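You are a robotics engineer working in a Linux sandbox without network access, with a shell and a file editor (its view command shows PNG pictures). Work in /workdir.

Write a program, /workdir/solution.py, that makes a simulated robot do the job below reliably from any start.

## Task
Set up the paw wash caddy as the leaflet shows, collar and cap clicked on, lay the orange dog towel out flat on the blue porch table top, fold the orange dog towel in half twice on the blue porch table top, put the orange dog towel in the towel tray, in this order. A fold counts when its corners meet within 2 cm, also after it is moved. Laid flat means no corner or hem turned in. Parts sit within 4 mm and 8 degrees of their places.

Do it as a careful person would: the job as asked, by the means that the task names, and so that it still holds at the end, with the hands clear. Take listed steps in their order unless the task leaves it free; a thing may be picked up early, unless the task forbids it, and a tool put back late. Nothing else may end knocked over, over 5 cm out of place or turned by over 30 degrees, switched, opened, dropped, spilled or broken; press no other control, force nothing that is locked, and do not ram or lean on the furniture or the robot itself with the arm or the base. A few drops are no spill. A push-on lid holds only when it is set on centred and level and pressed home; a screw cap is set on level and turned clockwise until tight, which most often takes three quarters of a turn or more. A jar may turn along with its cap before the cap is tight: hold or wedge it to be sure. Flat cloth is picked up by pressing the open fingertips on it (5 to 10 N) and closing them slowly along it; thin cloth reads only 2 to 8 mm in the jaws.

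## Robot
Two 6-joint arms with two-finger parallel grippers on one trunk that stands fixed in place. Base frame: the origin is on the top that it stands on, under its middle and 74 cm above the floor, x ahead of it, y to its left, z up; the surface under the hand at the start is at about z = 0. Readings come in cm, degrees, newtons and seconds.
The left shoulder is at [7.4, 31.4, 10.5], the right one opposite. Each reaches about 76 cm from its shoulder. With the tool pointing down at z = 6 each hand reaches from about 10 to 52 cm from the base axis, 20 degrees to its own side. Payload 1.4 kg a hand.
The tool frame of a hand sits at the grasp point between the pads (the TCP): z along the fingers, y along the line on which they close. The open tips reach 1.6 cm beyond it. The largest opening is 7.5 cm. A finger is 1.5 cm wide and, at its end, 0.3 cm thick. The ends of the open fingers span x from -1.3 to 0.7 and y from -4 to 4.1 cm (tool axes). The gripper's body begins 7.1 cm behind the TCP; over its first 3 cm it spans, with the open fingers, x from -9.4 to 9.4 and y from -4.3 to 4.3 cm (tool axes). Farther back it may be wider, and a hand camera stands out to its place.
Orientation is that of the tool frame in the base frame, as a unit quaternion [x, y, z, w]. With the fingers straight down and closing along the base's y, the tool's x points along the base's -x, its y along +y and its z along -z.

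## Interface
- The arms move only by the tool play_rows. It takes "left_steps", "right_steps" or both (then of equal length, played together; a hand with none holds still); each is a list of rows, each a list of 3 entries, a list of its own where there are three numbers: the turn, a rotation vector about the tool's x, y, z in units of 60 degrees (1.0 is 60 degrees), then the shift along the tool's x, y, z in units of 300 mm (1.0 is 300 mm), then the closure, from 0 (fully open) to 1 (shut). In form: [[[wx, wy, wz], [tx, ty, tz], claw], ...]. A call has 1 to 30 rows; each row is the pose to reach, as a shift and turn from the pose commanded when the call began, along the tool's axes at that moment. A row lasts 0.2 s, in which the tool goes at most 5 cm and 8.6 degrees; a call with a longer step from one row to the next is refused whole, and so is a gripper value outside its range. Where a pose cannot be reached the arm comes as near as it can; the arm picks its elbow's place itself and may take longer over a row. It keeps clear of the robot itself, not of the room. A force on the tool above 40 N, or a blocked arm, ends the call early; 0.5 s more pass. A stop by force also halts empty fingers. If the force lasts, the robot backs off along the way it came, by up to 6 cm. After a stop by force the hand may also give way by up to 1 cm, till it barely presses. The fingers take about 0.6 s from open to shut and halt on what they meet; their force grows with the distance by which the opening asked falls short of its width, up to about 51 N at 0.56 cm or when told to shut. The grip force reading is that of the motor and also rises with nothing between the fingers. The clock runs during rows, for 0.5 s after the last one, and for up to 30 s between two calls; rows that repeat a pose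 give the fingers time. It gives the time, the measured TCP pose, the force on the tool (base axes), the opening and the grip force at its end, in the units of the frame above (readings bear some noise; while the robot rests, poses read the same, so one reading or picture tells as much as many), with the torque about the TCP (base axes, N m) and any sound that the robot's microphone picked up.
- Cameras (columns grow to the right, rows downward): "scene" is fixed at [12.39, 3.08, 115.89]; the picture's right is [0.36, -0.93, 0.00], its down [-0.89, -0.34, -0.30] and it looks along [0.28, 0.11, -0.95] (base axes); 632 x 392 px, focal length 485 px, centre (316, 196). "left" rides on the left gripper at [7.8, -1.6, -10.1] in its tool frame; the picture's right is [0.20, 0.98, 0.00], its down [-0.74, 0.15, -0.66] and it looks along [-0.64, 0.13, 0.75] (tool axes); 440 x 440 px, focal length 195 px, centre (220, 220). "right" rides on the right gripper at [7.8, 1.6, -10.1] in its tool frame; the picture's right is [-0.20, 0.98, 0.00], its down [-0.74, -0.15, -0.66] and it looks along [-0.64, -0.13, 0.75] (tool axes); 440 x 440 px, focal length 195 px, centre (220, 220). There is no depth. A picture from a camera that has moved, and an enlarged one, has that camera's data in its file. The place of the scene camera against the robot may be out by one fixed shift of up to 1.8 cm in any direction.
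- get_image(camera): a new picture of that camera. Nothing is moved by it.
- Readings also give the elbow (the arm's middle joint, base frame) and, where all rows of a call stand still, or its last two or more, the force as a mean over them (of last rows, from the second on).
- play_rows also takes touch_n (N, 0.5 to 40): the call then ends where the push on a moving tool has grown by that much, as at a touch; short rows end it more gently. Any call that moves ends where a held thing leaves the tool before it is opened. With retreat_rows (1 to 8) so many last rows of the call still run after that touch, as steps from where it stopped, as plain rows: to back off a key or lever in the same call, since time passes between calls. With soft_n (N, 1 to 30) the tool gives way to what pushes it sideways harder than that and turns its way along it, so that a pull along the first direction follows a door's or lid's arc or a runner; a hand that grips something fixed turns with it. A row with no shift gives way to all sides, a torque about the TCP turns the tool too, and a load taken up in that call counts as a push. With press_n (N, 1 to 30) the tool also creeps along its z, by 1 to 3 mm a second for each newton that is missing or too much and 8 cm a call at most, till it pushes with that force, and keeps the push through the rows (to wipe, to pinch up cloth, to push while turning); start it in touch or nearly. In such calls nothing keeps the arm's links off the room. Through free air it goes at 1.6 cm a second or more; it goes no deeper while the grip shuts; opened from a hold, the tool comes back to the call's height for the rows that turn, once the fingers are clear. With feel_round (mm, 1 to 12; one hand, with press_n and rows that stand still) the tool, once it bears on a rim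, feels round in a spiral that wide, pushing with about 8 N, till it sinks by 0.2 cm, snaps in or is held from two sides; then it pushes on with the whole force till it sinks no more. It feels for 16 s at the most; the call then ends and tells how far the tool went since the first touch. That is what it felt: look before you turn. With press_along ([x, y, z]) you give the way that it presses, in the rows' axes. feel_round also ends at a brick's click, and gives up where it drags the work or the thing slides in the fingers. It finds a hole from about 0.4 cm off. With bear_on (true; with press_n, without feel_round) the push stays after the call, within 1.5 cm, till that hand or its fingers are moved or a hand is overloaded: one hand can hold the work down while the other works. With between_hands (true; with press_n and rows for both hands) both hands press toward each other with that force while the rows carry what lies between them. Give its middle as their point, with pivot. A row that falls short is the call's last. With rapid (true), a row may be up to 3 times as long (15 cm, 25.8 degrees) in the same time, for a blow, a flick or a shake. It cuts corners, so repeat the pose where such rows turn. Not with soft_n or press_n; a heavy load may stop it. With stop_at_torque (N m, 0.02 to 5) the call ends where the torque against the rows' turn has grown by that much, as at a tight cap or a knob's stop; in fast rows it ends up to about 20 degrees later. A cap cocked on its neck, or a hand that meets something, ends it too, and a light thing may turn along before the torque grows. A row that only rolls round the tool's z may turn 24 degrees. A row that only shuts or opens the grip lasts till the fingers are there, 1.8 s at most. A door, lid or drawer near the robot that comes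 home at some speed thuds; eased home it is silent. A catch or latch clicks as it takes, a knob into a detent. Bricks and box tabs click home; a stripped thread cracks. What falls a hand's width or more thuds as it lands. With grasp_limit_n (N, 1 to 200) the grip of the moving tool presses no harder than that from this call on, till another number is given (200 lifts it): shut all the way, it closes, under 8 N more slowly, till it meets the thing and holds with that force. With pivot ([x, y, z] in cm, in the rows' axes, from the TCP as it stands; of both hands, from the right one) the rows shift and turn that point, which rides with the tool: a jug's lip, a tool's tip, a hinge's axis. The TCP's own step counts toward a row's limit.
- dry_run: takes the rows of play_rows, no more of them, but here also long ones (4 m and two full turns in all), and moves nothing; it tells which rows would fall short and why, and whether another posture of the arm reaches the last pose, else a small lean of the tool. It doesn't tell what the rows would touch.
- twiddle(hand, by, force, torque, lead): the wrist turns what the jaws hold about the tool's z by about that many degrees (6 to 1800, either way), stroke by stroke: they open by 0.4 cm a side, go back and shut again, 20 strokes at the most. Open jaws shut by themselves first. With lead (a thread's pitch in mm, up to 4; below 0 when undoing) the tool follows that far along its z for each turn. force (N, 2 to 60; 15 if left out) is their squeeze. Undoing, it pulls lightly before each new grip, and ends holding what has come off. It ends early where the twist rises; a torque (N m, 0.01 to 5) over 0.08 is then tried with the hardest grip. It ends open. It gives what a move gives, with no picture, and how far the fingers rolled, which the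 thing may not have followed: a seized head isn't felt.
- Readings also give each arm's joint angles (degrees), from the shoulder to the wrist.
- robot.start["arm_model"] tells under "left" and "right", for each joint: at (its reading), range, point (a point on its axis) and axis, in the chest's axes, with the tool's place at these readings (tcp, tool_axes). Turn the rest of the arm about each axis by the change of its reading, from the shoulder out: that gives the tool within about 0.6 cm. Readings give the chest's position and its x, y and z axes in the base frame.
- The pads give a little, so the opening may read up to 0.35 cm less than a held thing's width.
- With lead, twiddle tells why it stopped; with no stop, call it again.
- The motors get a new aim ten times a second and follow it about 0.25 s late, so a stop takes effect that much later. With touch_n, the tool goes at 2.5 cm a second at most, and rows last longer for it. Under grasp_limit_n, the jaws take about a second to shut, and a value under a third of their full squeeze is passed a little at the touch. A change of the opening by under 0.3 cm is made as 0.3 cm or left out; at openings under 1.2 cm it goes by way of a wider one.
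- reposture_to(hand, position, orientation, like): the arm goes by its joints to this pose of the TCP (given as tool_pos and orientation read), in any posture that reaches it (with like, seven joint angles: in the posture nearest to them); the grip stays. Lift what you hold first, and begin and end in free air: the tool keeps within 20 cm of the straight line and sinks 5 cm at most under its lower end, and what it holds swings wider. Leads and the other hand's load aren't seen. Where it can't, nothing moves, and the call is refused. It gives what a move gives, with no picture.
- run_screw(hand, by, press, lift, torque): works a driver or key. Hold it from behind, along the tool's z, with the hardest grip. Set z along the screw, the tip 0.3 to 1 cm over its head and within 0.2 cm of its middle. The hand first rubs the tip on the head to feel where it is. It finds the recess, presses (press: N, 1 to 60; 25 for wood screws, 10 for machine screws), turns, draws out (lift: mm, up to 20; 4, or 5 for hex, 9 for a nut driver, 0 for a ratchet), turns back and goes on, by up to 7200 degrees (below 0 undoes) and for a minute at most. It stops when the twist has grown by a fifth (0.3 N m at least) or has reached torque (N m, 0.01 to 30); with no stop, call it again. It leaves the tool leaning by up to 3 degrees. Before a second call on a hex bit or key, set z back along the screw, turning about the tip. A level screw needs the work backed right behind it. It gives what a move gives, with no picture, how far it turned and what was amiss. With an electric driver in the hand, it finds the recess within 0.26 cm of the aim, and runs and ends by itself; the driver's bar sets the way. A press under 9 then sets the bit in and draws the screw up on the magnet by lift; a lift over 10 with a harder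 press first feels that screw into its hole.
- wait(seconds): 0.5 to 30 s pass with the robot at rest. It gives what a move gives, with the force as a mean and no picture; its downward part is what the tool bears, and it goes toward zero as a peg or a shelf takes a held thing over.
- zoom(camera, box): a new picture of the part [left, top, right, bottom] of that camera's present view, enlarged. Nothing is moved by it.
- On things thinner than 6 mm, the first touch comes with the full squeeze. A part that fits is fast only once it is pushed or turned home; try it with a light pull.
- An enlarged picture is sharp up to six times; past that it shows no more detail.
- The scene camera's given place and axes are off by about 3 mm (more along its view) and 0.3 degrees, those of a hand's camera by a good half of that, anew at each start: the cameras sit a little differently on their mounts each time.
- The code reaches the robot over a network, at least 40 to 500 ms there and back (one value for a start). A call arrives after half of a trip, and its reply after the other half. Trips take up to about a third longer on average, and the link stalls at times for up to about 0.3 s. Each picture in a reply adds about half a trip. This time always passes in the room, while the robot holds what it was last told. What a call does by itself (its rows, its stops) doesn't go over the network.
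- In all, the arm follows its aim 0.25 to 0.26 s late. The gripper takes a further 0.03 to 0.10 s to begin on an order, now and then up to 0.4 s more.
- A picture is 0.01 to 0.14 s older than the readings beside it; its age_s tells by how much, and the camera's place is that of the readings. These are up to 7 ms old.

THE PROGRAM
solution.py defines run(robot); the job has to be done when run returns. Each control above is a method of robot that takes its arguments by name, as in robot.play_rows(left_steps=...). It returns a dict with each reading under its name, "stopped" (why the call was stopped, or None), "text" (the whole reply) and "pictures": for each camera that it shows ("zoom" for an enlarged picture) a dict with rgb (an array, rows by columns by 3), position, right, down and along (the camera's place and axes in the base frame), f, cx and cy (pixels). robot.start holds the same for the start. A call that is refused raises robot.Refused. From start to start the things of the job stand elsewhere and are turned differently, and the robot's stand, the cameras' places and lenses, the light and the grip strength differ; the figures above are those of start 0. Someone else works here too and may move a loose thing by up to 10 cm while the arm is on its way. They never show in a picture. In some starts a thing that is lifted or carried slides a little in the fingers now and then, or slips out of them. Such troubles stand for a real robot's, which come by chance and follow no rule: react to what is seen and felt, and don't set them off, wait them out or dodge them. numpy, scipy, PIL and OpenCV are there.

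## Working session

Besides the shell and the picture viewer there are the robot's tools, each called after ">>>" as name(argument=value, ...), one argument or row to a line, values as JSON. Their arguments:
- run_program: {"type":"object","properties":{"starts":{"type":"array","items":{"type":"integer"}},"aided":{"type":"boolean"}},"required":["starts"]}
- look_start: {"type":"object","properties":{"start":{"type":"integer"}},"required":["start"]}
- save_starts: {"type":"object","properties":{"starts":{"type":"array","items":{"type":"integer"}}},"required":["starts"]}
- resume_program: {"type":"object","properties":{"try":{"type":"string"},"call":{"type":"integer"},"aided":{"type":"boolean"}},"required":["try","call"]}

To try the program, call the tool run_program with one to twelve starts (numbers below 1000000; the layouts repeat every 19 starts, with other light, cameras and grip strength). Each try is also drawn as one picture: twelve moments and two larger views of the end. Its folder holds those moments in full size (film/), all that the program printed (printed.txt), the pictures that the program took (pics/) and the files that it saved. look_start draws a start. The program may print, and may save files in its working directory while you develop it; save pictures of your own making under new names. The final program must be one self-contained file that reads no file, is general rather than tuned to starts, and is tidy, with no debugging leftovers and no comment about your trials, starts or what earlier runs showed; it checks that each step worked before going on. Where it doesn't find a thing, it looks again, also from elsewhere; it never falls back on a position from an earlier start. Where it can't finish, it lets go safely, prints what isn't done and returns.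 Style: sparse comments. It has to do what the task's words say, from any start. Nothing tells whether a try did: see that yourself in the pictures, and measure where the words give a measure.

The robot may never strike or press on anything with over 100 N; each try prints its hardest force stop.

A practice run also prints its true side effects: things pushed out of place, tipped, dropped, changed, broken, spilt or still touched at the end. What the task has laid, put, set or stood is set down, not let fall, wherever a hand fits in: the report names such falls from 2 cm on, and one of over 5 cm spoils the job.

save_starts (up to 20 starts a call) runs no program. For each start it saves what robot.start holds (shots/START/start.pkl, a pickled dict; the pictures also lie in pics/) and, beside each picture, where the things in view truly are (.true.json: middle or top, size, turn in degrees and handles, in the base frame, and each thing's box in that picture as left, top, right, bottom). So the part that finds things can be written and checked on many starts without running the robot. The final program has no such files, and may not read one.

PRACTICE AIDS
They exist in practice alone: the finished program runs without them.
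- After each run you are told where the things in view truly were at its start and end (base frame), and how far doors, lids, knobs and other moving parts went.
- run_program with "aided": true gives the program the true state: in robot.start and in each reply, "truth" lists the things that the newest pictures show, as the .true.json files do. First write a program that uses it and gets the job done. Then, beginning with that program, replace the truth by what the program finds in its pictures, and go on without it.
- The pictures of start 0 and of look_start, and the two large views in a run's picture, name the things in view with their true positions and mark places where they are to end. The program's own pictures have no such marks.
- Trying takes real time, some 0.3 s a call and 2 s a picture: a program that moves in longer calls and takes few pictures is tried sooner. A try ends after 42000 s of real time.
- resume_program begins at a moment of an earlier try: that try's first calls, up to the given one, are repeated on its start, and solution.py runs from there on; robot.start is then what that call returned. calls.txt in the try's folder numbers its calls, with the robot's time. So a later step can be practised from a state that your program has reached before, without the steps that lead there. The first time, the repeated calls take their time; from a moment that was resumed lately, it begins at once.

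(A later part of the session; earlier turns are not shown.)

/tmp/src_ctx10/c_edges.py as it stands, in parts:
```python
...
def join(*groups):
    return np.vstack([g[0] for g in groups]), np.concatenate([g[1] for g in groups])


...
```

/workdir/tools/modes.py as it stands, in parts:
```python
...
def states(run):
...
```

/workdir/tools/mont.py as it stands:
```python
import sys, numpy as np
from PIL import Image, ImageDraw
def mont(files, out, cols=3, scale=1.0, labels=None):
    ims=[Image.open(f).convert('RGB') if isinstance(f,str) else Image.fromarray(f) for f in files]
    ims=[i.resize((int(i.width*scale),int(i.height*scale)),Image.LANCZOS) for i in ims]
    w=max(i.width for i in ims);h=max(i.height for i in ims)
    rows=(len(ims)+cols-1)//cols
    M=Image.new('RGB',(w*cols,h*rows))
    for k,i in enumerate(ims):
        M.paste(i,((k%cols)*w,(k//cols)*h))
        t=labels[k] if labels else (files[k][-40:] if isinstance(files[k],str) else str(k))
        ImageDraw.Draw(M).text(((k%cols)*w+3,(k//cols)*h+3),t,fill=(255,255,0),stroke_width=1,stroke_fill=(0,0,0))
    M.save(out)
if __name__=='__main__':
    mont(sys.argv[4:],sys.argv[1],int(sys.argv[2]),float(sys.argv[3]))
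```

View /workdir/v/a.png

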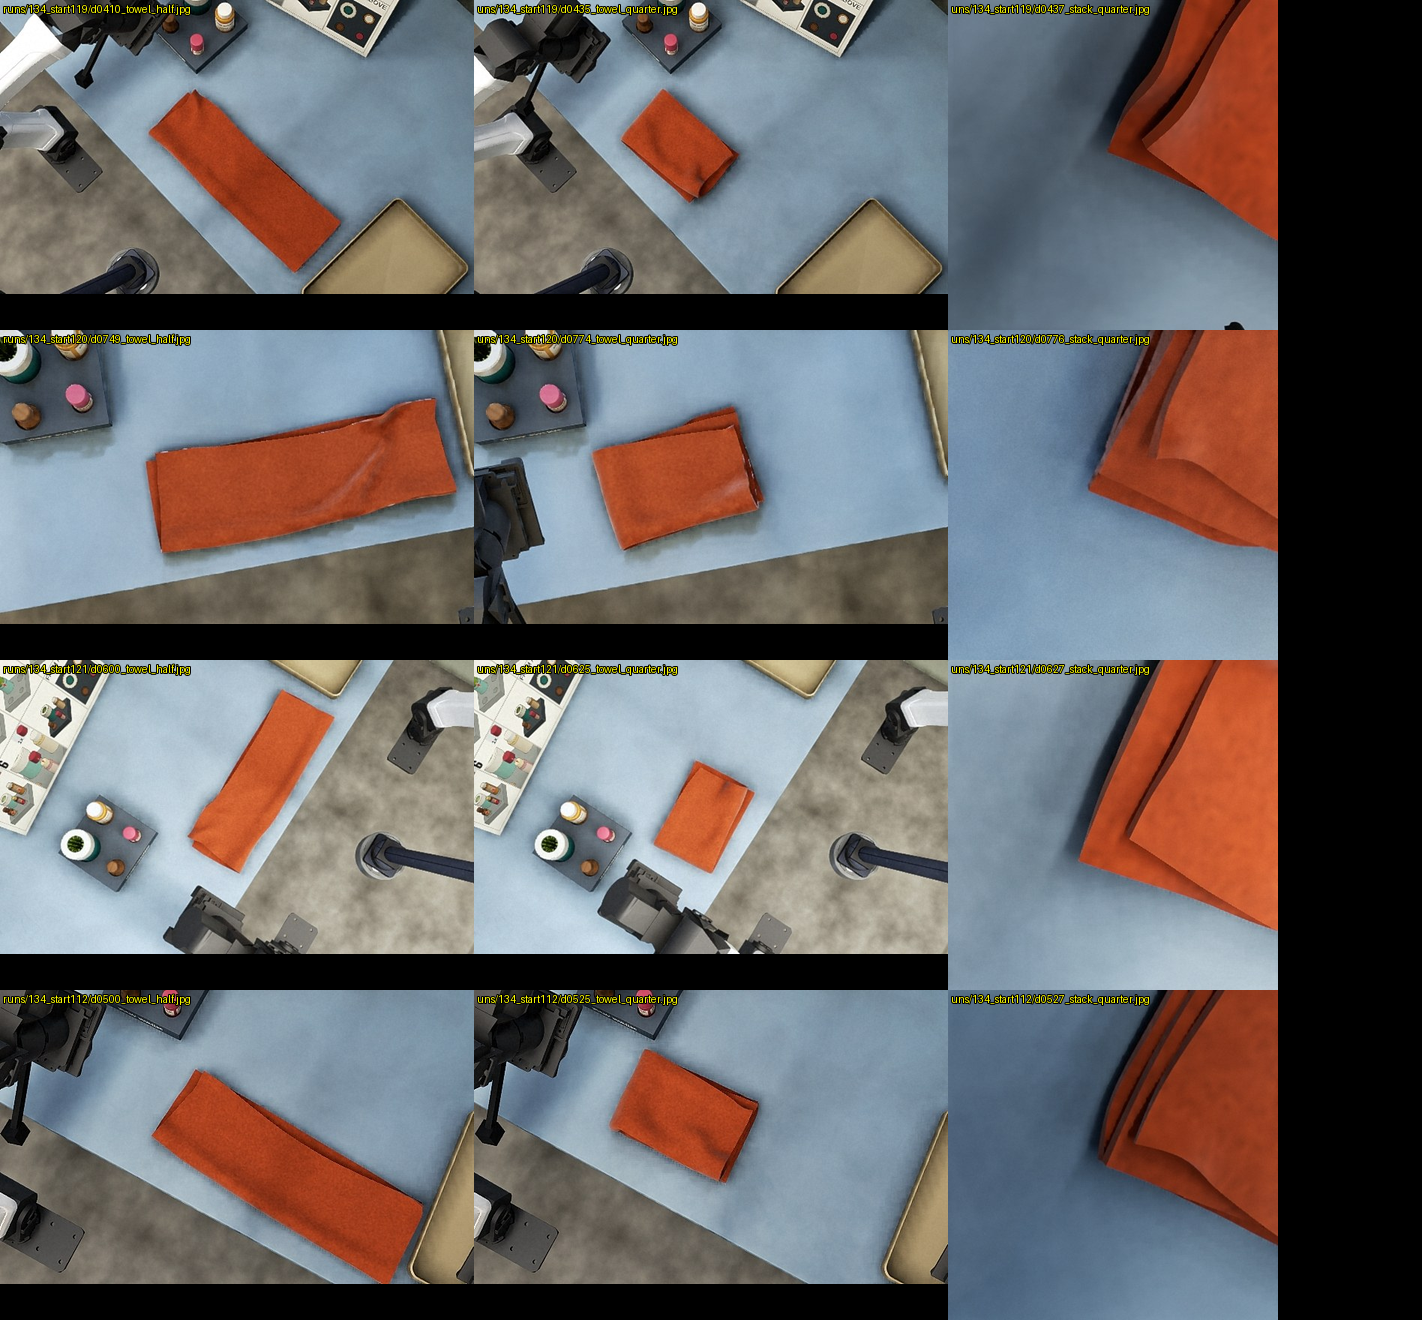

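```bash
cd /workdir; cat > /tmp/par.py <<'E'
import sys,re,glob,ast,numpy as np
def f(v): return '('+','.join(f'{x:+.1f}' for x in v)+')'
rows=[]
for run in sorted(glob.glob('/workdir/runs/134_*')+glob.glob('/workdir/runs/062_*')):
    perm=np.arange(4);H=None
    for l in open(run+'/log.txt'):
        m=re.match(r'\[(\d+) .*?\] TOWEL (\w+) (\[\[.*\]\]) top (\S+)',l)
        if m:
            c=np.array(ast.literal_eval(m[3]))
            if m[2]=='flat':
                d=c-c.mean(0); perm=np.array([np.argmax(d[:,0]*a+d[:,1]*b) for a,b in((-1,1),(1,1),(1,-1),(-1,-1))])
            c=c[perm]
            if m[2]=='half': H=c
            if m[2]=='quarter':
                rows.append((perm[0]%2,run[-12:],perm.tolist(),f(H[0]-H[1]),f(H[3]-H[2]),'Q',f((c[0]-c[1])[:2]),f((c[3]-c[2])[:2]),f((c[1]-c[2])[:2])))
for r in sorted(rows): print(*r)
E
python3 /tmp/par.py
```

```text
0 062_start101 [0, 1, 2, 3] (-0.4,-0.8,+1.8) (-0.1,-0.9,+1.4) Q (-0.2,-1.9) (+0.1,-0.8) (-0.2,+0.2)
0 062_start102 [0, 1, 2, 3] (-0.5,-0.2,+0.7) (-0.2,-0.1,+0.9) Q (-0.4,-2.2) (-0.1,+0.1) (-0.6,+1.3)
0 062_start102 [2, 3, 0, 1] (-0.1,-0.7,+1.8) (-0.1,+0.1,+1.3) Q (+0.5,-1.5) (-0.1,+0.1) (-0.9,+1.3)
0 062_start103 [0, 1, 2, 3] (-0.4,-0.7,+2.0) (+0.0,-0.2,+0.9) Q (+0.9,-1.5) (+0.0,-0.3) (-0.2,+0.9)
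0 062_start103 [0, 1, 2, 3] (-1.1,-0.6,+1.5) (-0.4,-0.8,+1.5) Q (-1.1,-3.7) (-0.1,-0.8) (+0.0,-0.1)
0 062_start103 [2, 3, 0, 1] (+0.5,+0.2,+0.9) (-0.1,-0.8,+0.9) Q (+0.3,-2.1) (+0.0,-0.7) (-0.6,+0.1)
0 062_start103 [2, 3, 0, 1] (-0.2,-0.5,+1.5) (-0.6,-0.7,+0.7) Q (-0.8,-2.3) (-0.4,-0.5) (-0.4,+0.8)
0 062_start107 [0, 1, 2, 3] (-0.1,-0.8,+2.2) (-0.2,-0.6,+1.3) Q (+0.0,-2.0) (+0.0,-0.6) (-0.9,+0.0)
0 062_start108 [0, 1, 2, 3] (+1.8,-1.1,-0.2) (+0.1,-0.7,+1.1) Q (+1.6,-1.0) (+0.3,-0.7) (-0.3,+0.1)
0 062_start109 [0, 1, 2, 3] (+0.3,-1.1,+0.5) (-0.3,-0.6,+0.9) Q (+1.1,-1.0) (-0.3,-0.7) (-0.4,+0.3)
0 134_start112 [0, 1, 2, 3] (+0.3,-1.4,+0.5) (-0.8,-0.1,+1.8) Q (+1.5,-0.3) (-0.5,-0.3) (-2.2,+0.0)
0 134_start113 [2, 3, 0, 1] (+1.1,-1.9,+1.4) (-0.2,-0.7,+0.9) Q (+1.3,-0.6) (-0.2,-0.6) (-2.4,+0.4)
0 134_start114 [0, 1, 2, 3] (+1.2,-0.9,+0.7) (+0.0,-0.2,+1.1) Q (+0.4,-1.9) (-0.1,+0.0) (-1.8,+0.8)
0 134_start117 [0, 1, 2, 3] (+1.4,-1.1,+0.5) (+0.0,+0.0,+1.4) Q (+0.7,-2.2) (+0.2,+0.1) (-1.4,+1.6)
0 134_start117 [0, 1, 2, 3] (+1.6,-1.2,+0.7) (+0.4,-0.3,+2.2) Q (+0.7,-1.8) (+1.2,-0.5) (+0.4,+1.1)
0 134_start118 [0, 1, 2, 3] (+0.3,-0.3,+0.6) (+0.3,+0.1,+1.2) Q (-0.3,-1.8) (+0.4,+0.0) (-0.8,+0.8)
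0 134_start118 [0, 1, 2, 3] (+1.3,-0.9,+0.7) (+0.0,-0.5,+1.2) Q (+0.1,-1.9) (-0.2,-0.4) (-2.0,+0.5)
0 134_start119 [0, 1, 2, 3] (+1.1,-1.0,+1.7) (+0.3,-0.1,+1.1) Q (+1.4,-0.4) (+0.3,-0.1) (-0.8,-0.6)
0 134_start121 [0, 1, 2, 3] (+1.7,-1.1,+1.1) (-0.1,+0.3,+1.8) Q (+1.9,-0.8) (+0.2,+0.3) (-0.5,+0.8)
0 134_start122 [0, 1, 2, 3] (+1.1,-1.2,+0.5) (+0.3,-0.1,+0.8) Q (+0.1,-1.7) (+0.2,-0.1) (-1.2,+0.8)
0 134_start123 [0, 1, 2, 3] (+1.3,-0.6,-0.4) (-1.3,-0.2,+0.7) Q (+1.7,-1.1) (-1.2,-0.2) (-1.8,-0.5)
0 134_start123 [0, 1, 2, 3] (+1.4,-1.1,+0.5) (-0.1,-0.4,+1.1) Q (+0.4,-1.7) (+0.0,-0.4) (-1.2,+0.7)
1 062_start100 [1, 0, 3, 2] (-0.1,-0.3,+1.5) (+0.0,-0.3,+0.7) Q (-0.6,-2.3) (+0.1,-0.3) (-0.1,+1.1)
1 062_start101 [1, 0, 3, 2] (+0.4,-0.7,+1.0) (-1.3,-0.5,+1.9) Q (-0.6,-2.3) (-0.7,-0.5) (-0.5,+0.8)
1 134_start113 [1, 0, 3, 2] (+1.1,-2.0,+1.6) (-0.5,-0.5,+0.6) Q (+0.9,-0.2) (-0.5,-0.5) (-2.9,-3.3)
1 134_start118 [1, 0, 3, 2] (+0.3,-0.7,+1.5) (-0.1,-0.1,+0.8) Q (+0.4,-1.4) (-0.1,+0.0) (-2.7,+0.2)
1 134_start120 [1, 0, 3, 2] (+0.7,-1.5,+1.5) (+0.8,-0.4,+1.2) Q (+1.8,-0.7) (+1.1,-0.1) (-1.7,+0.5)
1 134_start123 [1, 0, 3, 2] (+1.4,-1.2,+1.3) (-1.9,-0.5,+0.1) Q (+1.4,-1.1) (-1.0,-0.4) (-4.1,-0.2)
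```

```bash
cd /workdir; cat > /tmp/f2.py <<'E'
import sys,glob,numpy as np
sys.path.insert(0,'tools')
from modes import *
rows=[]
for run in sorted(glob.glob('/workdir/runs/134_*')):
    seq=states(run)
    for k,(n,call,c,top) in enumerate(seq):
        if n=='quarter':
            j=max(i for i in range(k) if seq[i][0]=='half')
            rows.append(((c[0]-c[1])[1],run[-3:],call,' | '.join(f'{n[:4]} {f(c[0]-c[1])}'+(f' Bz{c[1][2]:.1f}' if n in('shut','down') else '') for n,_,c,t in seq[j:k+1])))
for r in sorted(rows): print(*r[1:])
E
python3 /tmp/f2.py; ls runs/134_start122 | sed -n '/d069[0-9]/p;/d07[01]/p'; ls runs/134_start119 | sed -n '/d04[123]/p'
```

```text
117 793 half (+1.4,-1.1,+0.5) | shut (+1.8,+0.0,+1.2) Bz1.3 | drag (+1.7,-0.4,+1.3) | down (+1.3,-0.9,+0.8) Bz3.8 | quar (+0.7,-2.2,-0.8)
114 550 half (+1.2,-0.9,+0.7) | shut (+1.4,-0.1,+1.0) Bz1.6 | drag (+1.4,-0.4,+0.8) | down (+1.4,-1.0,+0.2) Bz4.2 | quar (+0.4,-1.9,-0.7)
118 667 half (+1.3,-0.9,+0.7) | shut (+1.4,+0.1,+1.1) Bz1.9 | drag (+1.4,-0.4,+1.2) | down (+1.3,-0.7,+0.4) Bz4.3 | quar (+0.1,-1.9,-0.7)
117 499 half (+1.6,-1.2,+0.7) | shut (+1.8,+0.1,+0.9) Bz1.5 | drag (+1.7,-0.3,+0.8) | down (+1.6,-1.2,+0.7) Bz3.5 | quar (+0.7,-1.8,-0.6)
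118 1325 half (+0.3,-0.3,+0.6) | shut (+0.8,-0.2,+0.7) Bz1.6 | drag (+0.6,-0.4,+0.5) | down (+1.3,-1.5,-1.1) Bz5.3 | quar (-0.3,-1.8,-0.9)
123 993 half (+1.4,-1.1,+0.5) | shut (+1.7,-0.3,+0.8) Bz1.8 | drag (+1.7,-0.4,+0.5) | down (+1.5,-0.9,+0.3) Bz4.3 | quar (+0.4,-1.7,-0.7)
122 715 half (+1.1,-1.2,+0.5) | shut (+1.2,-0.1,+1.5) Bz1.3 | drag (+1.2,-0.7,+1.1) | down (+1.0,-1.0,+0.4) Bz3.7 | quar (+0.1,-1.7,-0.9)
118 1118 half (+0.3,-0.7,+1.5) | shut (+0.7,-1.2,+1.9) Bz1.0 | drag (+0.5,-1.3,+1.7) | down (+1.6,-1.9,-1.1) Bz5.3 | quar (+0.4,-1.4,-1.2)
123 545 half (+1.3,-0.6,-0.4) | shut (+2.7,+0.2,+1.2) Bz0.3 | drag (+3.1,-0.1,+2.3) | down (+3.6,-1.2,+0.6) Bz4.1 | quar (+1.7,-1.1,-0.7)
123 736 half (+1.4,-1.2,+1.3) | shut (+1.6,-0.8,+1.8) Bz0.7 | drag (+1.4,-0.7,+1.5) | down (+1.2,-1.5,+0.9) Bz3.2 | quar (+1.4,-1.1,-1.0)
121 625 half (+1.7,-1.1,+1.1) | shut (+2.7,-0.2,+0.4) Bz1.7 | drag (+2.6,-0.9,+0.6) | down (+3.2,-1.6,-0.6) Bz4.7 | quar (+1.9,-0.8,-0.7)
120 774 half (+0.7,-1.5,+1.5) | shut (+1.6,-1.1,+1.9) Bz0.9 | drag (+1.4,-1.6,+1.8) | down (+2.1,-1.9,+0.5) Bz4.3 | quar (+1.8,-0.7,-1.6)
113 663 half (+1.1,-1.9,+1.4) | shut (+0.7,+0.1,+1.9) Bz1.1 | drag (+1.8,-0.9,+0.4) | down (+1.6,-1.6,-1.3) Bz3.6 | quar (+1.3,-0.6,-1.6)
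119 435 half (+1.1,-1.0,+1.7) | shut (+2.2,-0.2,+2.6) Bz0.3 | drag (+2.3,-1.3,+3.2) | down (+3.2,-3.7,+0.9) Bz3.1 | quar (+1.4,-0.4,-1.4)
112 525 half (+0.3,-1.4,+0.5) | shut (+1.4,-0.7,+1.7) Bz0.3 | drag (+1.6,-1.6,+1.6) | down (+2.0,-1.9,+0.1) Bz3.4 | quar (+1.5,-0.3,-0.7)
113 453 half (+1.1,-2.0,+1.6) | shut (-0.7,+0.7,+3.1) Bz1.1 | drag (-0.7,-0.1,+2.9) | down (-0.8,-1.8,+2.1) Bz3.6 | quar (+0.9,-0.2,-1.7)
d0690_towel_half.jpg
d0693_corner_left.jpg
d0699_shut_left.jpg
d0701_corner_scene.jpg
d0703_corner_left.jpg
d0705_corner_left.jpg
d0708_down_left.jpg
d0714_sheet.jpg
d0715_towel_quarter.jpg
d0717_stack_quarter.jpg
d0717_stack_quarter.pkl
d0410_towel_half.jpg
d0413_corner_left.jpg
d0419_shut_left.jpg
d0421_corner_scene.jpg
d0423_corner_left.jpg
d0425_corner_left.jpg
d0428_down_left.jpg
d0434_sheet.jpg
d0435_towel_quarter.jpg
d0437_stack_quarter.jpg
d0437_stack_quarter.pkl
```

```bash
cd /workdir; grep -E '^\[(69[5-9]|70[0-9]|71[0-4]) ' runs/134_start118/log.txt | cut -c1-260; grep -E '^(70[3-9]|710) ' runs/134_start118/calls.txt | cut -c1-200; ls runs/134_start118 | grep -E 'd0(69[5-9]|70|71[0-5])'
```

```text
[696 t=1187 r=2174] FAILED the towel does not lie folded in the tray
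[696 t=1187 r=2175] travel left [30.01 30.   22.  ] height None room 10.8 2.0
[697 t=1188 r=2175] travel right [ 27.76 -40.14  22.  ] height None room 10.3 2.0
[700 t=1190 r=2178] travel right [ 39.73 -32.3   16.66] height None room 9.5 2.0
[702 t=1193 r=2180] travel right [ 27.76 -40.14  22.  ] height None room 10.4 2.0
[703 t=1196 r=2181] towel [[30.6, -38.7, 1.3], [32.0, -39.2, 2.3], [43.6, -19.5, 4.5], [31.6, -40.4, 1.2]] open 0.25 top 6.1
[703 t=1196 r=2182] pair 3.0 [ 44.95 -19.7    0.  ] [ 32.2  -40.55   0.  ] 24.439414886612823 None
[703 t=1196 r=2183] pair 3.0 [ 55.   -24.95   0.  ] [ 32.2  -40.55   0.  ] 27.626074639731172 None
[703 t=1196 r=2184] pair 2.9 [ 55.6 -34.7   0. ] [ 32.2  -40.55   0.  ] 24.120167909863355 None
[703 t=1196 r=2185] pair 2.9 [ 44.95 -19.7    0.  ] [ 43.15 -43.85   0.  ] 24.216987839117998 None
[703 t=1196 r=2186] pair 2.9 [ 33.1  -25.25   0.  ] [ 55.6 -34.7   0. ] 24.403944353321265 None
[703 t=1196 r=2187] pair 2.8 [ 40.15 -21.05   0.  ] [ 55.6 -34.7   0. ] 20.61613445823435 None
[703 t=1196 r=2188] pair 2.7 [ 40.15 -21.05   0.  ] [ 43.15 -43.85   0.  ] 22.996521476083945 None
[703 t=1196 r=2189] pair 2.6 [ 40.15 -21.05   0.  ] [ 32.2  -40.55   0.  ] 21.058311898155395 None
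[703 t=1196 r=2190] pair 2.6 [ 44.95 -19.7    0.  ] [ 55.6 -34.7   0. ] 18.396263207510277 None
[703 t=1196 r=2191] pair 2.4 [ 55.   -24.95   0.  ] [ 43.15 -43.85   0.  ] 22.307678050393186 None
[703 t=1196 r=2199] travel right [ 42.79 -22.91  10.62] height None room 3.3 2.0
[707 t=1220 r=2220] pressed [-0.12  0.06  3.07 24.9 ]
[707 t=1220 r=2220] share 1
[708 t=1222 r=2224]    reply play_rows stopped in row 4 (right hand): the force on the tool passed its limit at 111 N (the readings are from after the stop); the commanded pose is now the measured one {'stopped in row 4 (right hand)': 'the force on the tool pa
[708 t=1222 r=2224] shut [-0.67  1.74  0.23  1.87  0.1 ]
[709 t=1228 r=2241] grip 0.0
[712 t=1232 r=2252] FAILED the fingers missed the towel
[712 t=1232 r=2252] travel left [30.01 30.   22.  ] height None room 10.8 2.0
[713 t=1233 r=2253] travel right [ 27.76 -40.14  22.  ] height None room 5.8 2.0
703 1195.5 s play_rows
704 1216.2 s play_rows
705 1217.6 s play_rows
706 1219.3 s play_rows
707 1220.5 s play_rows
708 1221.9 s play_rows
709 1227.9 s play_rows
710 1228.8 s reposture_to
d0696_stack_tray.jpg
d0696_stack_tray.pkl
d0703_sheet.jpg
```

```bash
cd /workdir; cat runs/134_start115/log.txt | cut -c1-200 | head -30; ls runs/134_start115 runs/134_start115/pics; echo; grep -nE 'travel|reply|take|FAILED|STOP|Failed' runs/134_start116/log.txt | sed -n '15,60p' | cut -c1-220
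```

```text
[2 t=2 r=2] travel left [16.93 43.02 22.  ] height None room 1.9 0.1
[3 t=5 r=3] travel right [  1.83 -53.64  22.  ] height None room 5.2 2.0
[5 t=10 r=8] find caddy [ 28.   24.5 -60. ] 0.53
[6 t=10 r=10] sight caddy None [-0.48  0.96 -1.23] [2.49 2.14 2.82] 0.28
[6 t=10 r=10] travel left [ 2.18 51.67 22.  ] height None room 9.8 2.0
[8 t=15 r=13] find caddy [  36.5   35.5 -125. ] 0.54
[9 t=15 r=14] sight caddy None [3.99 0.28 1.49] [-1.83 -1.53  2.15] 0.26
[9 t=15 r=14] travel left [17.   49.05 22.  ] height None room 9.9 2.0
[11 t=19 r=17] find caddy [76.  24.5 55. ] 0.54
[12 t=19 r=18] sight caddy None [-0.14  0.2   0.  ] [ 0.  0. -3.] 0.0
[12 t=19 r=18] travel left [26.67 37.52 22.  ] height None room 9.9 2.0
[13 t=23 r=20] STOPPED Traceback (most recent call last):
  File "solution.py", line 2700, in run
    worker.ready_left()
    ~~~~~~~~~~~~~~~~~^^
  File "solution.py", line 1488, in ready_left
    self.find_mark('caddy', self.left, (45, 20))
    ~~~~~~~~~~~~~~^^^^^^^^^^^^^^^^^^^^^^^^^^^^^^
  File "solution.py", line 1434, in find_mark
    raise Failed(f'the {name} was not found')
<run_path>.Failed: the caddy was not found

runs/134_start115:
calls.txt
d0006_mark.jpg
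d0009_mark.jpg
d0012_mark.jpg
film
film.png
log.txt
pics
printed.txt
solution.py

runs/134_start115/pics:
000_left.json
000_left.png
000_right.json
000_right.png
000_scene.json
000_scene.png
007_scene.json
007_scene.png
008_zoom.json
008_zoom.png
010_scene.json
010_scene.png
011_zoom.json
011_zoom.png
013_scene.json
013_scene.png
014_zoom.json
014_zoom.png

29:[30 t=59 r=45] travel left [24.84 16.8  19.  ] height None room 6.9 2.0
30:[33 t=63 r=49] travel left [27.   29.99 19.  ] height None room 6.8 2.0
31:[35 t=67 r=52] travel left [23.62 44.77 19.  ] height None room 6.9 2.0
32:[37 t=70 r=55] travel left [36.81 44.36 19.  ] height None room 6.9 2.0
33:[39 t=73 r=58] travel left [37.95 18.36 19.  ] height None room 6.7 2.0
34:[41 t=76 r=61] travel left [10.4  46.41 22.  ] height None room 7.7 2.0
43:[45 t=82 r=71] travel left [25.78 12.52 10.6 ] height None room 1.3 1.1
52:[59 t=110 r=93] travel left [53.82 32.99 11.05] height 12 room 1.0 0.9
53:[60 t=114 r=96]    reply play_rows stopped in row 6 (left hand): the held thing left the tool; the commanded pose is now the measured one {'heard': 'thud', 'stopped in row 6 (left hand)': 'the held thing left the tool
54:[60 t=114 r=96] FAILED washer the left hand was stopped on its way: stopped in row 6 (left hand): the held thing left the tool; the commanded pose is now the measured one
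55:[64 t=120 r=101] travel left [10.4  46.41 22.  ] height None room 7.2 2.0
57:[66 t=125 r=105] travel left [24.84 16.8  19.  ] height None room 6.9 2.0
58:[68 t=131 r=109] travel left [27.   29.99 19.  ] height None room 6.9 2.0
59:[70 t=134 r=111] travel left [23.62 44.77 19.  ] height None room 6.9 2.0
60:[72 t=138 r=114] travel left [36.81 44.36 19.  ] height None room 6.9 2.0
61:[74 t=140 r=116] travel left [37.95 18.36 19.  ] height None room 6.9 2.0
62:[76 t=144 r=119] travel left [10.4  46.41 22.  ] height None room 8.2 2.0
77:[79 t=150 r=130] travel left [27.47 21.75 19.  ] height None room 6.9 2.0
78:[81 t=161 r=136] travel left [26.38 35.07 19.  ] height None room 6.9 2.0
79:[83 t=164 r=138] travel left [19.52 48.6  19.  ] height None room 6.9 2.0
80:[85 t=168 r=141] travel left [32.42 51.39 19.  ] height None room 6.9 2.0
81:[87 t=170 r=143] travel left [39.81 26.44 19.  ] height None room 6.9 2.0
82:[89 t=174 r=146] travel left [10.4  46.41 22.  ] height None room 8.2 2.0
97:[92 t=179 r=156] travel left [21.09 12.63 19.  ] height None room 6.9 2.0
98:[94 t=192 r=163] travel left [26.38 24.91 19.  ] height None room 6.9 2.0
99:[96 t=195 r=165] travel left [26.67 40.07 19.  ] height None room 6.9 2.0
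100:[98 t=198 r=168] travel left [39.37 36.48 19.  ] height None room 6.9 2.0
101:[100 t=201 r=170] travel left [34.19 10.98 19.  ] height None room 6.9 2.0
102:[102 t=205 r=173] travel left [10.4  46.41 22.  ] height None room 7.5 2.0
117:[105 t=211 r=186] STOPPED Traceback (most recent call last):
122:    self.travel(arm, arm.ik(tool(start + 1.2, -0.15, lean), margin=2))
124:  File "solution.py", line 1372, in travel
125:    raise Failed(f"the {arm.side} hand was stopped on its way: {reply['stopped']}")
126:<run_path>.Failed: the left hand was stopped on its way: stopped in row 6 (left hand): the held thing left the tool; the commanded pose is now the measured one
141:    raise Failed('not found: ' + ', '.join(missing))
142:<run_path>.Failed: not found: washer
```

```bash
cd /workdir; python3 tools/mont.py v/a.png 2 1.2 runs/134_start118/d0703_sheet.jpg runs/134_start115/pics/007_scene.png runs/134_start115/pics/013_scene.png runs/134_start116/pics/000_scene.png; cat src/n_fit.py
```

```text
# For each part: what it goes on, the height of its foot there, and the height at which it enters.
SEATS = {'washer': (None, CADDY_FLOOR, CADDY_TOP), 'liner': ('washer', 0.3, 8.2), 'collar': ('washer', 6.85, 8.2),
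         'soap': (None, CADDY_FLOOR, CADDY_TOP), 'brush': (None, CADDY_FLOOR, CADDY_TOP),
         'balm': (None, CADDY_FLOOR, CADDY_TOP), 'cap': ('balm', 5.8, 7.5)}
LIDS = ('collar', 'cap')
SQUEEZE = {'liner': 11, 'cap': 30}
# Parts go in aslant, from a little behind their seats, so that their lowest edge finds the way.
LEAN = {'collar': 8.0, 'cap': 16.0}
BEHIND = {'collar': 0.3, 'cap': 0.35}
SCAN_SPOTS = [(-35, 23, 19, 14), (0, 21, 19, 14), (40, 23, 19, 14), (25, 34, 19, 20), (-20, 34, 19, 20)]


class Fitter(Worker):
    """Puts the caddy's parts together with the left hand."""

    def __init__(self, robot):
        super().__init__(robot)
        self.places = {}
        self.held = None
        self.squash = 0.0
        self.done = []

    def note(self, name, T):
        part = PARTS[name]
        self.places[name] = T
        self.posts[name] = (T[0, 3], T[1, 3], part.radius, T[2, 3] + part.height)
        if self.lies(name):
            self.posts[name] = [(*c[:2], part.radius, 2 * part.radius) for c in part.balls(T)[0]]

    def lies(self, name):
        return self.places[name][2, 2] < 0.5

    def forget(self, name):
        self.places.pop(name, None)
        self.posts.pop(name, None)

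    def blockers(self):
        return join(self.robot_balls(), *[PARTS[name].balls(T) for name, T in self.places.items()])

    def loose(self):
        return [name for name in PARTS if name not in self.filled and not (self.held and self.held[0] == name)]

    def hold(self, name, grip):
        self.held = name and (name, grip)
        self.load[self.left] = PARTS[name].balls(grip) if name else NOTHING

    def mask(self, *but):
        """A test for points hidden by the robot, the caddy or parts other than these."""
        balls = join(*[b for arm in self.arms for b in (self.hand(arm, loaded=False), arm.links())])
        others = {name: T for name, T in self.places.items() if name not in but}
        if self.held and self.held[0] not in but:
            others[self.held[0]] = self.left.pose() @ self.held[1]

        def test(view, X):
            out = hidden(view, X, balls)
            for name, T in others.items():
                if np.linalg.norm(T[:2, 3] - X[:, :2].mean(0)) < 25:
                    out |= PARTS[name].covers(T, view.eye, X, 0.15)
            way = view.eye - X
            at = apply(inv(self.caddy), X + way * ((CADDY_TOP - X[:, 2]) / way[:, 2])[:, None])
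            return out | (X[:, 2] < CADDY_TOP + 0.1) & (np.abs(at[:, :2]).max(1) < CADDY_SIDE / 2 + 0.3)
        return test

    @staticmethod
    def ends(name, T):
        return apply(T, [(0, 0, 0), (0, 0, PARTS[name].height)])

    def overview(self):
        return [self.evidence(None, grid((20, 58), (y - 19, y + 19), 19, 5.0), 2) for y in (14, 48)]

    def scan(self, upset=False):
        """Finds every loose part, with the scene camera and the left hand's camera. After an upset some may lie."""
        arm = self.left
        for attempt in range(3):
            self.posts['unknown'] = PARTS_BLANKET
            views = []
            for bearing, radius, height, pitch in SCAN_SPOTS:
                bearing += (0, 14, -14)[attempt]
                self.travel(arm, arm.ik(hand_pose(arm.base + radius * toward(bearing) + height * UP, bearing, pitch)))
                views.append(self.evidence(arm))
            self.park([arm], PARTS_AREA)
            views += self.overview()
            for name in self.filled:
                for e in views:
                    e.explain(PARTS[name], self.places[name])
            spots = grid((14, 62), (-12, 72), 0.6)
            spots = spots[np.abs(apply(inv(self.caddy), spots)[:, :2]).max(1) > CADDY_SIDE / 2 + 0.5]
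            missing = []
            for name in self.loose():
                self.forget(name)
                spot, score = search_standing(views, PARTS[name], spots)
                T = upright(spot)
                dbg('scan', name, spot, round(score, 2))  #DBG
                if upset or attempt:
                    fallen, rival = search_lying(views, PARTS[name], spots)
                    dbg('scan lying', name, fallen[:3, 3], heading(fallen[:3, 2]), round(rival, 2))  #DBG
                    if rival > score + 0.05 and name not in LIDS:
                        T, score = fallen, rival
                if score < 0.55 - 0.08 * attempt:
                    missing.append(name)
                    continue
                self.note(name, T)
                for e in views:
                    e.explain(PARTS[name], self.places[name])
            self.posts['towel'] = carve(views, 'towel', (20, 64), (-26, 30), 8)
            self.fence_caddy()
            if not missing:
                del self.posts['unknown']
                return
        raise Failed('not found: ' + ', '.join(missing))

    def fence_caddy(self):
        self.posts['caddy'] = np.c_[apply(self.caddy, grid((-6, 6), (-6, 6), 2))[:, :2], [(1.8, CADDY_TOP)] * 49]
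        for name in self.filled:
            self.note(name, upright(self.seat(name)[0]))

    def undisturbed(self):
        """Tells if no loose part is seen to be missing from its place."""
        views = self.overview() + [self.evidence(self.left)]
        for name in self.loose():
            own = [copy.copy(e) for e in views]
            for e in own:
                e.free = e.free.copy()
                for other, T in self.places.items():
                    if other != name:
                        e.explain(PARTS[other], T)
            T = self.places[name]
            score, seen = rate_all(own, PARTS[name], T[:3, :3], T[:3, 3] + grid((-0.6, 0.6), (-0.6, 0.6), 0.6))
            if seen.min() > 0.5 and score.max() < 0.2:
                dbg('gone', name, score.max(), seen.min())  #DBG
                return False
        return True

    def seat(self, name):
        """Where a part's foot is to end, and the height at which it enters."""
        base, depth, rim = SEATS[name]
        if base is None:
            return apply(self.caddy, HOLES[name][:2] + (depth,)), rim
        return apply(self.places[base], depth * UP), self.places[base][2, 3] + rim

    @staticmethod
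    def span(name):
        return min(OPEN, 2 * PARTS[name].radius + 1.8)

    @staticmethod
    def stance(foot, yaw, lean=0.0):
        """The pose of a part that faces along yaw, with its foot swung ahead by lean."""
        return frame(foot, turn([0, 0, np.radians(yaw)]) @ turn([0, -np.radians(lean), 0]))

    @staticmethod
    def grip_pose(name, pitch):
        """The hand's pose in the axes of the part; the pads' lowest corners come to lie by its axis."""
        part, t = PARTS[name], np.radians(pitch)
        back = 0.8 * (1.6 * np.sin(t) - 0.5 * np.cos(t))
        return hand_pose(vec(-back, 0, part.grip), 0, pitch)

    def grasps(self, name, foot, grip, lift, ignore, lean=0, margin=6):
        """Ways for the hand to hold a part that stands at `foot`, best first: (rating, yaw)."""
        arm, out = self.left, []
        others = join(NOTHING, *[PARTS[other].balls(T) for other, T in self.places.items() if other not in ignore])
        for swing in range(-100, 101, 10):
            yaw = arm.bearing(foot) + swing
            q = arm.ik(self.stance(foot, yaw) @ grip, margin=margin * (3 if lean > 0 else 1))
            high = None if q is None else arm.ik(self.stance(foot + lift * UP, yaw, lean) @ grip, q, margin=margin - 1)
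            if high is not None:
                path = [q, (q + high) / 2, high]
                room = self.clear(arm, path, self.span(name), ignore + ['towel'])
                room = min(room, self.clear(arm, path, self.span(name), ignore) + 1.0)
                hides = hidden(self.cameras['left'].at(arm.camera(q)), foot + PARTS[name].skin[0], others).mean()
                out.append((min(room, 1.5) - 3 * max(0, 0.5 - room) - 0.006 * abs(swing) - 1.5 * hides, yaw))
        return sorted(out, reverse=True)

    def ways_in(self, name, grip, margin=6):
        foot, rim = self.seat(name)
        base = [SEATS[name][0], 'liner'] if SEATS[name][0] else []
        return self.grasps(name, foot, grip, rim - foot[2] + 2.0, [name] + base, LEAN.get(name, -11.0), margin)

    def plan(self, name):
        """The pitch and heading of the hand for taking a part, so that it can also set it in."""
        options = []
        for pitch in range(20, 49, 4):
            take = self.grasps(name, self.places[name][:3, 3], self.grip_pose(name, pitch), 5, [name])
            put = take and self.ways_in(name, self.grip_pose(name, pitch - 2))
            if put:
                options.append((take[0][0] + put[0][0] - 0.02 * pitch, pitch, take[0][1]))
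        if not options:
            raise Failed(f'the {name} is out of reach')
        dbg('plan', name, np.array(max(options)))  #DBG
        return max(options)[1:]

    def sight_part(self, name, reach=0.0):
        """Looks at a part on the table with the hand's camera. Notes its pose and tells if it is there."""
        part, T = PARTS[name], self.places[name]
        e = self.evidence(self.left, self.ends(name, T), part.radius + 1 + reach)
        for other, place in self.places.items():
            if other != name and np.linalg.norm(place[:2, 3] - e.view.eye[:2]) < np.linalg.norm(T[:2, 3] - e.view.eye[:2]):
                e.explain(PARTS[other], place)
        near = self.ends(name, T).mean(0) * [1, 1, 0] + grid((-reach, reach), (-reach, reach), 0.3)
        if reach and self.lies(name):
            T = search_lying([e], part, near, heading(T[:3, 2]) + vec(-15, 0, 15))[0]
        elif reach:
            T = upright(search_standing([e], part, near)[0])
        spread = (0.05, 1, 1, 8, 0, 0) if self.lies(name) else (1, 1, 0.05, 0, 0, 0)
        T, matched, _ = fit_part(e.view, part, T, spread, self.mask(name))
        score = rate_all([e], part, T[:3, :3], T[None, :3, 3])[0][0]
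        dbg('see', name, T[:3, 3] - self.places[name][:3, 3], round(matched, 2), round(score, 2))  #DBG
        dbg_part('see_' + name, e.view, [(part, T)])  #DBG
        if matched < (0.3 if score > 0.55 else 0.45) or score < (0.25 if reach else 0.05):
            return False
        self.note(name, T)
        return True

    def holds(self):
        return bool(self.held) and self.left.claw > 0.9 and self.left.opening > PARTS[self.held[0]].width - 1.0

    def sight_held(self):
        """Fits the held part anew, as it may have slid or swung in the fingers."""
        arm, (name, grip) = self.left, self.held
        part, T = PARTS[name], arm.pose() @ grip
        if not self.holds():
            raise Failed(f'the {name} slipped out of the fingers')
        e = self.evidence(arm, self.ends(name, T), part.radius + 2)
        centre, guesses = apply(T, part.grip * UP), []
        slides = grid((-1.5, 1.5), (-2.4, 2.4), 0.3)[:, [0, 2, 1]]
        for swing in range(-42, 43, 3):
            R = T[:3, :3] @ turn([0, np.radians(swing), 0])
            spots = centre + (slides - part.grip * UP) @ R.T
            score = rate_all([e], part, R, spots)[0] - 0.01 * np.linalg.norm(slides, axis=1) - 0.001 * abs(swing)
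            guesses.append((score.max(), frame(spots[score.argmax()], R)))
        mask, slid = self.mask(name), max(guesses, key=lambda g: g[0])[1]
        fits = [fit_part(e.view, part, G, (play, 0.03, play, 0.3, 3, 0), mask, 0.5, self.squash)
                for G, play in ((T, 0.03), (T, 0.4), (slid, 0.4))]
        now = fits[np.argmax([f[1] for f in fits] - vec(0, 0.06, 0.08))][0]
        D = inv(T) @ now  #DBG
        dbg('held', name, D[:3, 3], tilt(D), np.array([f[1] for f in fits]), 'true', dbg_off(self, name, now))  #DBG
        dbg_part('held_' + name, e.view, [(part, now)])  #DBG
        self.hold(name, inv(arm.pose()) @ now)

    def sight_end(self, name):
        """Looks at one end of a lying part; of the cups, only that tells which end is the open one."""
        arm, part, T = self.left, PARTS[name], self.places[name]
        options = []
        for end, swing, height in itertools.product((0, 1), (0, 30, -30, 55, -55), (10, 15, 20)):
            centre, out = self.ends(name, T)[end], (2 * end - 1) * T[:3, 2]
            q = arm.ik(hand_pose(centre + height * UP + 0.6 * (height - 13) * out, heading(-out) + swing, 25), margin=5)
            if q is not None and self.clear(arm, [q], OPEN) > 1.5:
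                options.append((unit(arm.camera(q)[:3, 3] - centre) @ out - 0.01 * height, end, q))
        if not options:
            raise Failed(f'the {name} lies out of sight')
        _, end, q = max(options, key=lambda o: o[0])
        self.travel(arm, q, 0)
        if not self.sight_part(name, 1.5):
            raise Failed(f'the {name} was moved')
        T = self.places[name]
        view = self.look(arm, self.ends(name, T)[end], part.radius + 1)
        rim, within = (sample(tones(view.rgb)[..., 2], view.project(apply(T, ring(k * part.radius, end * part.height)[0])))
                       for k in (0.89, 0.5))
        dbg('end', end, np.median(rim - within), np.std(within), np.std(rim)); dbg_part('end', view, [(part, T)])  #DBG
        if name in ('washer', 'liner') and (np.median(rim - within) > 0.15) != end:
            self.note(name, lying(self.ends(name, T).mean(0), heading(-T[:3, 2]), part))

    def pick_up(self, name):
        """Takes a lying part, if possible with the hand leaning so that it can stand the part up."""
        arm, part = self.left, PARTS[name]
        levels = min(part.grip, part.height - 1.6), part.height / 2, 1.8

        def grasp(level, back, pitch, above):
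            T = self.places[name]
            tip = apply(T, level * UP) * [1, 1, 0] + (max(0.4, part.radius - 1.3) + above) * UP
            return tip_pose(tip, hand_pose(tip, heading(T[:3, 2]) + back, pitch)[:3, :3])

        self.sight_end(name)
        options = []
        for way in itertools.product(levels, (0, 180), (0, 10, -10, 20, -30, -34, -26)):
            path = [arm.ik(grasp(*way, above), margin=5) for above in (0, 3)]
            if all(q is not None for q in path):
                room = self.clear(arm, path, self.span(name), [name])
                options.append((min(room, 0.8) + (way[:2] == (levels[0], 0) and way[2] < -20) - 0.005 * len(options), way))
        if not options or max(options)[0] < -0.5:
            raise Failed(f'the {name} lies out of reach')
        way = max(options)[1]
        dbg('lying plan', name, max(options))  #DBG
        self.travel(arm, self.upward(arm, arm.ik(grasp(*way, 3), margin=2), 2 * part.radius + 4.5), 1 - self.span(name) / OPEN)
        if not self.sight_part(name, 1.0):
            raise Failed(f'the {name} was moved')
        self.move(arm, grasp(*way, 3), grasp(*way, 1), speed=1.5)
        self.arrive(arm, grasp(*way, 0), UP)
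        self.close_on(name, self.places[name], (0.06, 0.5, 0.5, 4, 0.7))

    def close_on(self, name, T, spread):
        """Grips a part whose pose is about T, and lifts it."""
        arm, part = self.left, PARTS[name]
        self.grip(arm, 0, 1, grasp_limit_n=SQUEEZE.get(name, 40))
        dbg('grip', arm.opening, part.width, _STATE['reply']['left_gripper_force'])  #DBG
        if abs(arm.opening - part.width) > 0.9:
            raise Failed(f'the fingers missed the {name}')
        view = self.look(arm, self.ends(name, T), part.radius + 1)
        T, matched, self.squash = fit_part(view, part, T, spread + (4 if name in SQUEEZE else 1,), self.mask(name))
        dbg('gripped', T[:3, 3] - self.places[name][:3, 3], tilt(T), round(matched, 2), round(self.squash, 1), dbg_off(self, name, T))  #DBG
        dbg_part('gripped_' + name, view, [(part, T)])  #DBG
        self.hold(name, inv(arm.pose()) @ T)
        self.forget(name)
        self.move(arm, shifted(arm.pose(), 3 * UP), speed=1.5)
        self.sight_held()

    def take(self, name, wary):
        """Takes a part; one that lies is stood up first."""
        arm, part = self.left, PARTS[name]
        for attempt in range(3):
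            if self.lies(name):
                self.pick_up(name)
                self.set_down()
        if self.lies(name):
            raise Failed(f'the {name} could not be stood up')
        pitch, yaw = self.plan(name)

        def grasp(above=0.0):
            return self.stance(self.places[name][:3, 3] * [1, 1, 0] + above * UP, yaw) @ self.grip_pose(name, pitch)

        above = min(5.0, part.height - part.grip + 3.2)
        self.travel(arm, arm.ik(grasp(above), margin=2), 1 - self.span(name) / OPEN)
        if not self.sight_part(name, 1.5) or wary and not self.undisturbed():
            raise Failed('a part was moved')
        self.move(arm, grasp(above), grasp(1.0), speed=1.5)
        for attempt in range(3):
            self.arrive(arm, grasp(), UP)
            if not self.sight_part(name) and wary:
                raise Failed(f'the {name} was moved')
            off = apply(inv(grasp()), arm.pose()[:3, 3])
            dbg('at grasp', off, gap(arm.pose(), grasp())[1])  #DBG
            if abs(off[1]) < 0.2 and np.linalg.norm(off) < 0.35:
                break
        self.close_on(name, self.stance(self.places[name][:3, 3], yaw), (0.5, 0.5, 0.06, 0.7, 0.7))

    def aim_at(self, name):
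        """One look at the held part and its seat. Gives the seat as the hand's camera has it."""
        arm, base = self.left, SEATS[name][0]
        foot, rim = self.seat(name)
        self.sight_held()
        if base is None:
            view = self.look(arm, self.outline('caddy'), 1)
            fits = [fit_mark(view, self.marks['caddy'], shifted(self.caddy, d), self.blockers(), (0.6, 0.6, 0.3, 0.5, 0.5, 1))
                    for d in [0] + [0.6 * toward(a) for a in (0, 90, 180, 270)]]
            C, _, matched = fits[np.argmax([f[2] for f in fits] + vec(0.08, 0, 0, 0, 0))]
            seen = apply(C, HOLES[name][:2] + (CADDY_TOP,))
            dbg_part('caddy', view, [(self.marks['caddy'], C)])  #DBG
        else:
            view = self.look(arm, self.ends(base, self.places[base]), PARTS[base].radius + 1)
            B, matched, _ = fit_part(view, PARTS[base], self.places[base], (0.5, 0.5, 0.1, 0.3, 0.3, 0), self.mask(base))
            seen = apply(B, SEATS[name][2] * UP)
            dbg_part('base', view, [(PARTS[base], B)])  #DBG
        dbg('seat', seen - [foot[0], foot[1], rim], round(matched, 2))  #DBG
        if matched < 0.3:
            raise Failed(f'the place for the {name} is not where it was')
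        return seen

    def put(self, name):
        arm, part = self.left, PARTS[name]
        foot, rim = self.seat(name)
        mouth, depth = vec(foot[0], foot[1], rim), rim - foot[2]
        ways = self.ways_in(name, inv(self.held[1]), 5) or self.ways_in(name, inv(self.held[1]), 3)
        if not ways:
            self.set_down()
            raise Failed(f'the place for the {name} is out of reach')
        yaw = ways[0][1]
        ahead = toward(yaw)
        lean = LEAN.get(name, -11.0)

        def tool(height, forward=0.0, lean=0.0):
            """The hand's pose for the part's foot at this height over the mouth, its foot swung ahead by lean."""
            return self.stance(mouth + height * UP + forward * ahead, yaw, lean) @ inv(self.held[1])

        def offset():
            off = (arm.pose() @ self.held[1])[:3, 3] - mouth
            return vec(off @ ahead, off @ np.cross(UP, ahead), off[2])

        dip = part.radius * np.sin(np.radians(abs(lean)))
        start = 1.2 * (name == 'collar') + 0.7 + dip
        self.travel(arm, arm.ik(tool(start + 1.2, -0.15, lean), margin=2))
        mouth = self.aim_at(name)
        self.heard = ''
        for attempt, aside in enumerate((0, 0, 0.12, -0.12)):
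            behind, beyond = -BEHIND.get(name, 0.15) - 0.12 * attempt, 0.15 * (attempt + 1)
            for _ in range(4):
                self.arrive(arm, tool(start, behind, lean), UP)
                mouth = self.aim_at(name) + aside * np.cross(UP, ahead)
                dbg('hover', offset(), tilt(arm.pose() @ self.held[1]))  #DBG
                if abs(offset()[0] - behind) < 0.15 and abs(offset()[1]) < 0.1:
                    break
            inside = min(1.5, depth - 0.2)
            for T in (tool(-0.1 if name == 'cap' else dip, behind, lean), tool(-dip - 0.2, beyond, lean),
                      tool(-inside, 0.7 * beyond, 0.3 * lean * (name not in LIDS))):
                self.move(arm, T, speed=0.6)
                dbg('in', offset(), tilt(arm.pose() @ self.held[1]), arm.aim - arm.q)  #DBG
            self.sight_held()
            dbg('entered?', offset(), tilt(arm.pose() @ self.held[1]))  #DBG
            if offset()[2] < -0.55 * inside:
                break
            self.move(arm, shifted(arm.pose(), (start + 0.5 - offset()[2]) * UP), speed=1.0)
        else:
            raise Failed(f'the {name} does not go in')
        low = -depth - 0.2 + 1.3 * (name == 'liner')
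        self.move(arm, tool(max(low, -inside - 1)), tool(low), speed=0.8)
        self.sight_held()
        dbg('in', offset(), tilt(arm.pose() @ self.held[1]), 'want', low)  #DBG
        if offset()[2] > low + 1.3:
            raise Failed(f'the {name} does not go all the way in')
        if name in LIDS:
            self.press(mouth)
            dbg('in', offset(), tilt(arm.pose() @ self.held[1]), 'want', -depth)  #DBG
        self.filled.append(name)
        self.release(upright(foot))
        for attempt in range(3):
            view = self.look(arm, self.ends(name, self.places[name]), part.radius + 1)
            S, matched, _ = fit_part(view, part, self.places[name], (0.4, 0.4, 0.4, 2, 2, 0), self.mask(name))
            dbg('SEATED', name, S[:3, 3] - foot, tilt(S), round(matched, 2), self.heard, dbg_off(self, name, upright(foot)))  #DBG
            dbg_part('seated_' + name, view, [(part, S)])  #DBG
            if matched > 0.25:
                return
            self.follow(arm, [self.upward(arm, arm.q, arm.pose()[2, 3] + 2)])
        self.filled.remove(name)
        raise Failed(f'the {name} is not seen in its place')

    def press(self, point):
        """Presses straight down at a point, ever harder, till something clicks."""
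        arm = self.left
        T, rest, trim = arm.pose(), arm.aim.copy(), 0
        for force in range(4, 41, 4):
            now = arm.pose()
            off = np.r_[(T[:3, 3] - now[:3, 3]) * [1, 1, 0], np.degrees(turn_of(T[:3, :3] @ now[:3, :3].T))]
            trim = trim + 0.5 * np.linalg.solve(arm.jacobian(arm.q, now[:3, 3]), off)
            aim = rest + trim + arm.strain(arm.q, point, -force * UP)
            reply = self.play({arm: self.split(arm, [aim], 1.0)})
            dbg('press', force, arm.pose()[:3, 3] - T[:3, 3], gap(T, arm.pose())[1], arm.force, arm.aim - arm.q, self.heard)  #DBG
            if 'snap' in self.heard or 'click' in self.heard or reply['stopped']:
                break
        self.play({arm: self.split(arm, [arm.q.copy()], 1.5)})
        if 'snap' not in self.heard and 'click' not in self.heard:
            raise Failed(f'the {self.held[0]} did not click on')

    def set_down(self):
        """Stands the held part on a free spot of the table; if the hand can't, it lays it across its reach."""
        arm, (name, grip) = self.left, self.held
        part, spots = PARTS[name], grid((26, 41), (14, 56), 3)
        posts = np.vstack([post for key, post in self.posts.items() if key != 'unknown'])
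        room = (np.hypot(*(spots[:, None, :2] - posts[:, :2]).T).T - posts[:, 2]).min(1)
        options = []
        for k, swing in itertools.product(np.argsort(-room)[:12], range(-105, 106, 15)):
            yaw = arm.bearing(spots[k]) + swing
            for bonus, T in ((5, self.stance(spots[k], yaw)), (-0.1 * abs(abs(swing) - 95), lying(spots[k], yaw, part))):
                path = [arm.ik(shifted(T, z * UP) @ inv(grip), margin=5) for z in (0, 6)]
                if all(q is not None for q in path) and self.ground_room(arm, path[0]) > 0:
                    options.append((bonus + min(3, self.clear(arm, path, self.span(name), ['unknown'])) * 3 + 0.2 * min(room[k], 9)
                                    - 0.005 * abs(swing), T))
        if not options:
            raise Failed(f'there is no room to set the {name} down')
        T = max(options, key=lambda o: o[0])[1]
        dbg('set down', T[:3, 3], T[:3, 2], max(o[0] for o in options))  #DBG
        self.travel(arm, arm.ik(shifted(T, 4 * UP) @ inv(grip)))
        for z in (1.5, -0.1):
            self.sight_held()
            self.move(arm, shifted(T, z * UP) @ inv(self.held[1]), speed=0.8)
        self.sight_held(); dbg('down', (arm.pose() @ self.held[1])[:3, 2:].T)  #DBG
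        self.release(T)

    def release(self, T):
        """Lets go of the held part, whose pose is about T, and lifts the hand off it."""
        arm, (name, grip) = self.left, self.held
        part = PARTS[name]
        self.note(name, frame(np.r_[(arm.pose() @ grip)[:2, 3], T[2, 3]], T[:3, :3]))
        self.grip(arm, self.span(name), 3)
        self.hold(None, None)
        self.move(arm, shifted(arm.pose(), (3 + (part.radius if self.lies(name) else part.height - part.grip)) * UP), speed=1.5)

    def recover(self):
        """Lifts the hand clear and finds out anew where things are."""
        arm = self.left
        if not arm.synced:
            self.sync(arm)
        if not self.holds():
            self.hold(None, None)
            self.grip(arm, min(OPEN, max(arm.opening + 1.5, 4)))
        self.follow(arm, [self.upward(arm, arm.q, h) for h in np.linspace(arm.pose()[2, 3], 19, 8)], 2.0)
        self.posts['unknown'] = PARTS_BLANKET
        self.park([arm], PARTS_AREA)
        if self.moved('caddy'):
            self.fence_caddy()
        if self.held:
            del self.posts['unknown']
        else:
            self.scan(True)

    def assemble(self):
        self.scan()
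        for name in PARTS:
            for attempt in range(7):
                try:
                    if not self.held:
                        self.take(name, attempt == 0)
                    self.put(name)
                    break
                except Failed as why:
                    dbg('FAILED', name, why)  #DBG
                    dbg_img('failed', self.look(self.left).rgb)  #DBG
                    dbg_keep(self, 'failed')  #DBG
                    print(f'Fitting the {name} goes on after this:', why)
                    if name in self.filled:
                        break
                    if attempt == 6:
                        raise
                    self.recover()
```

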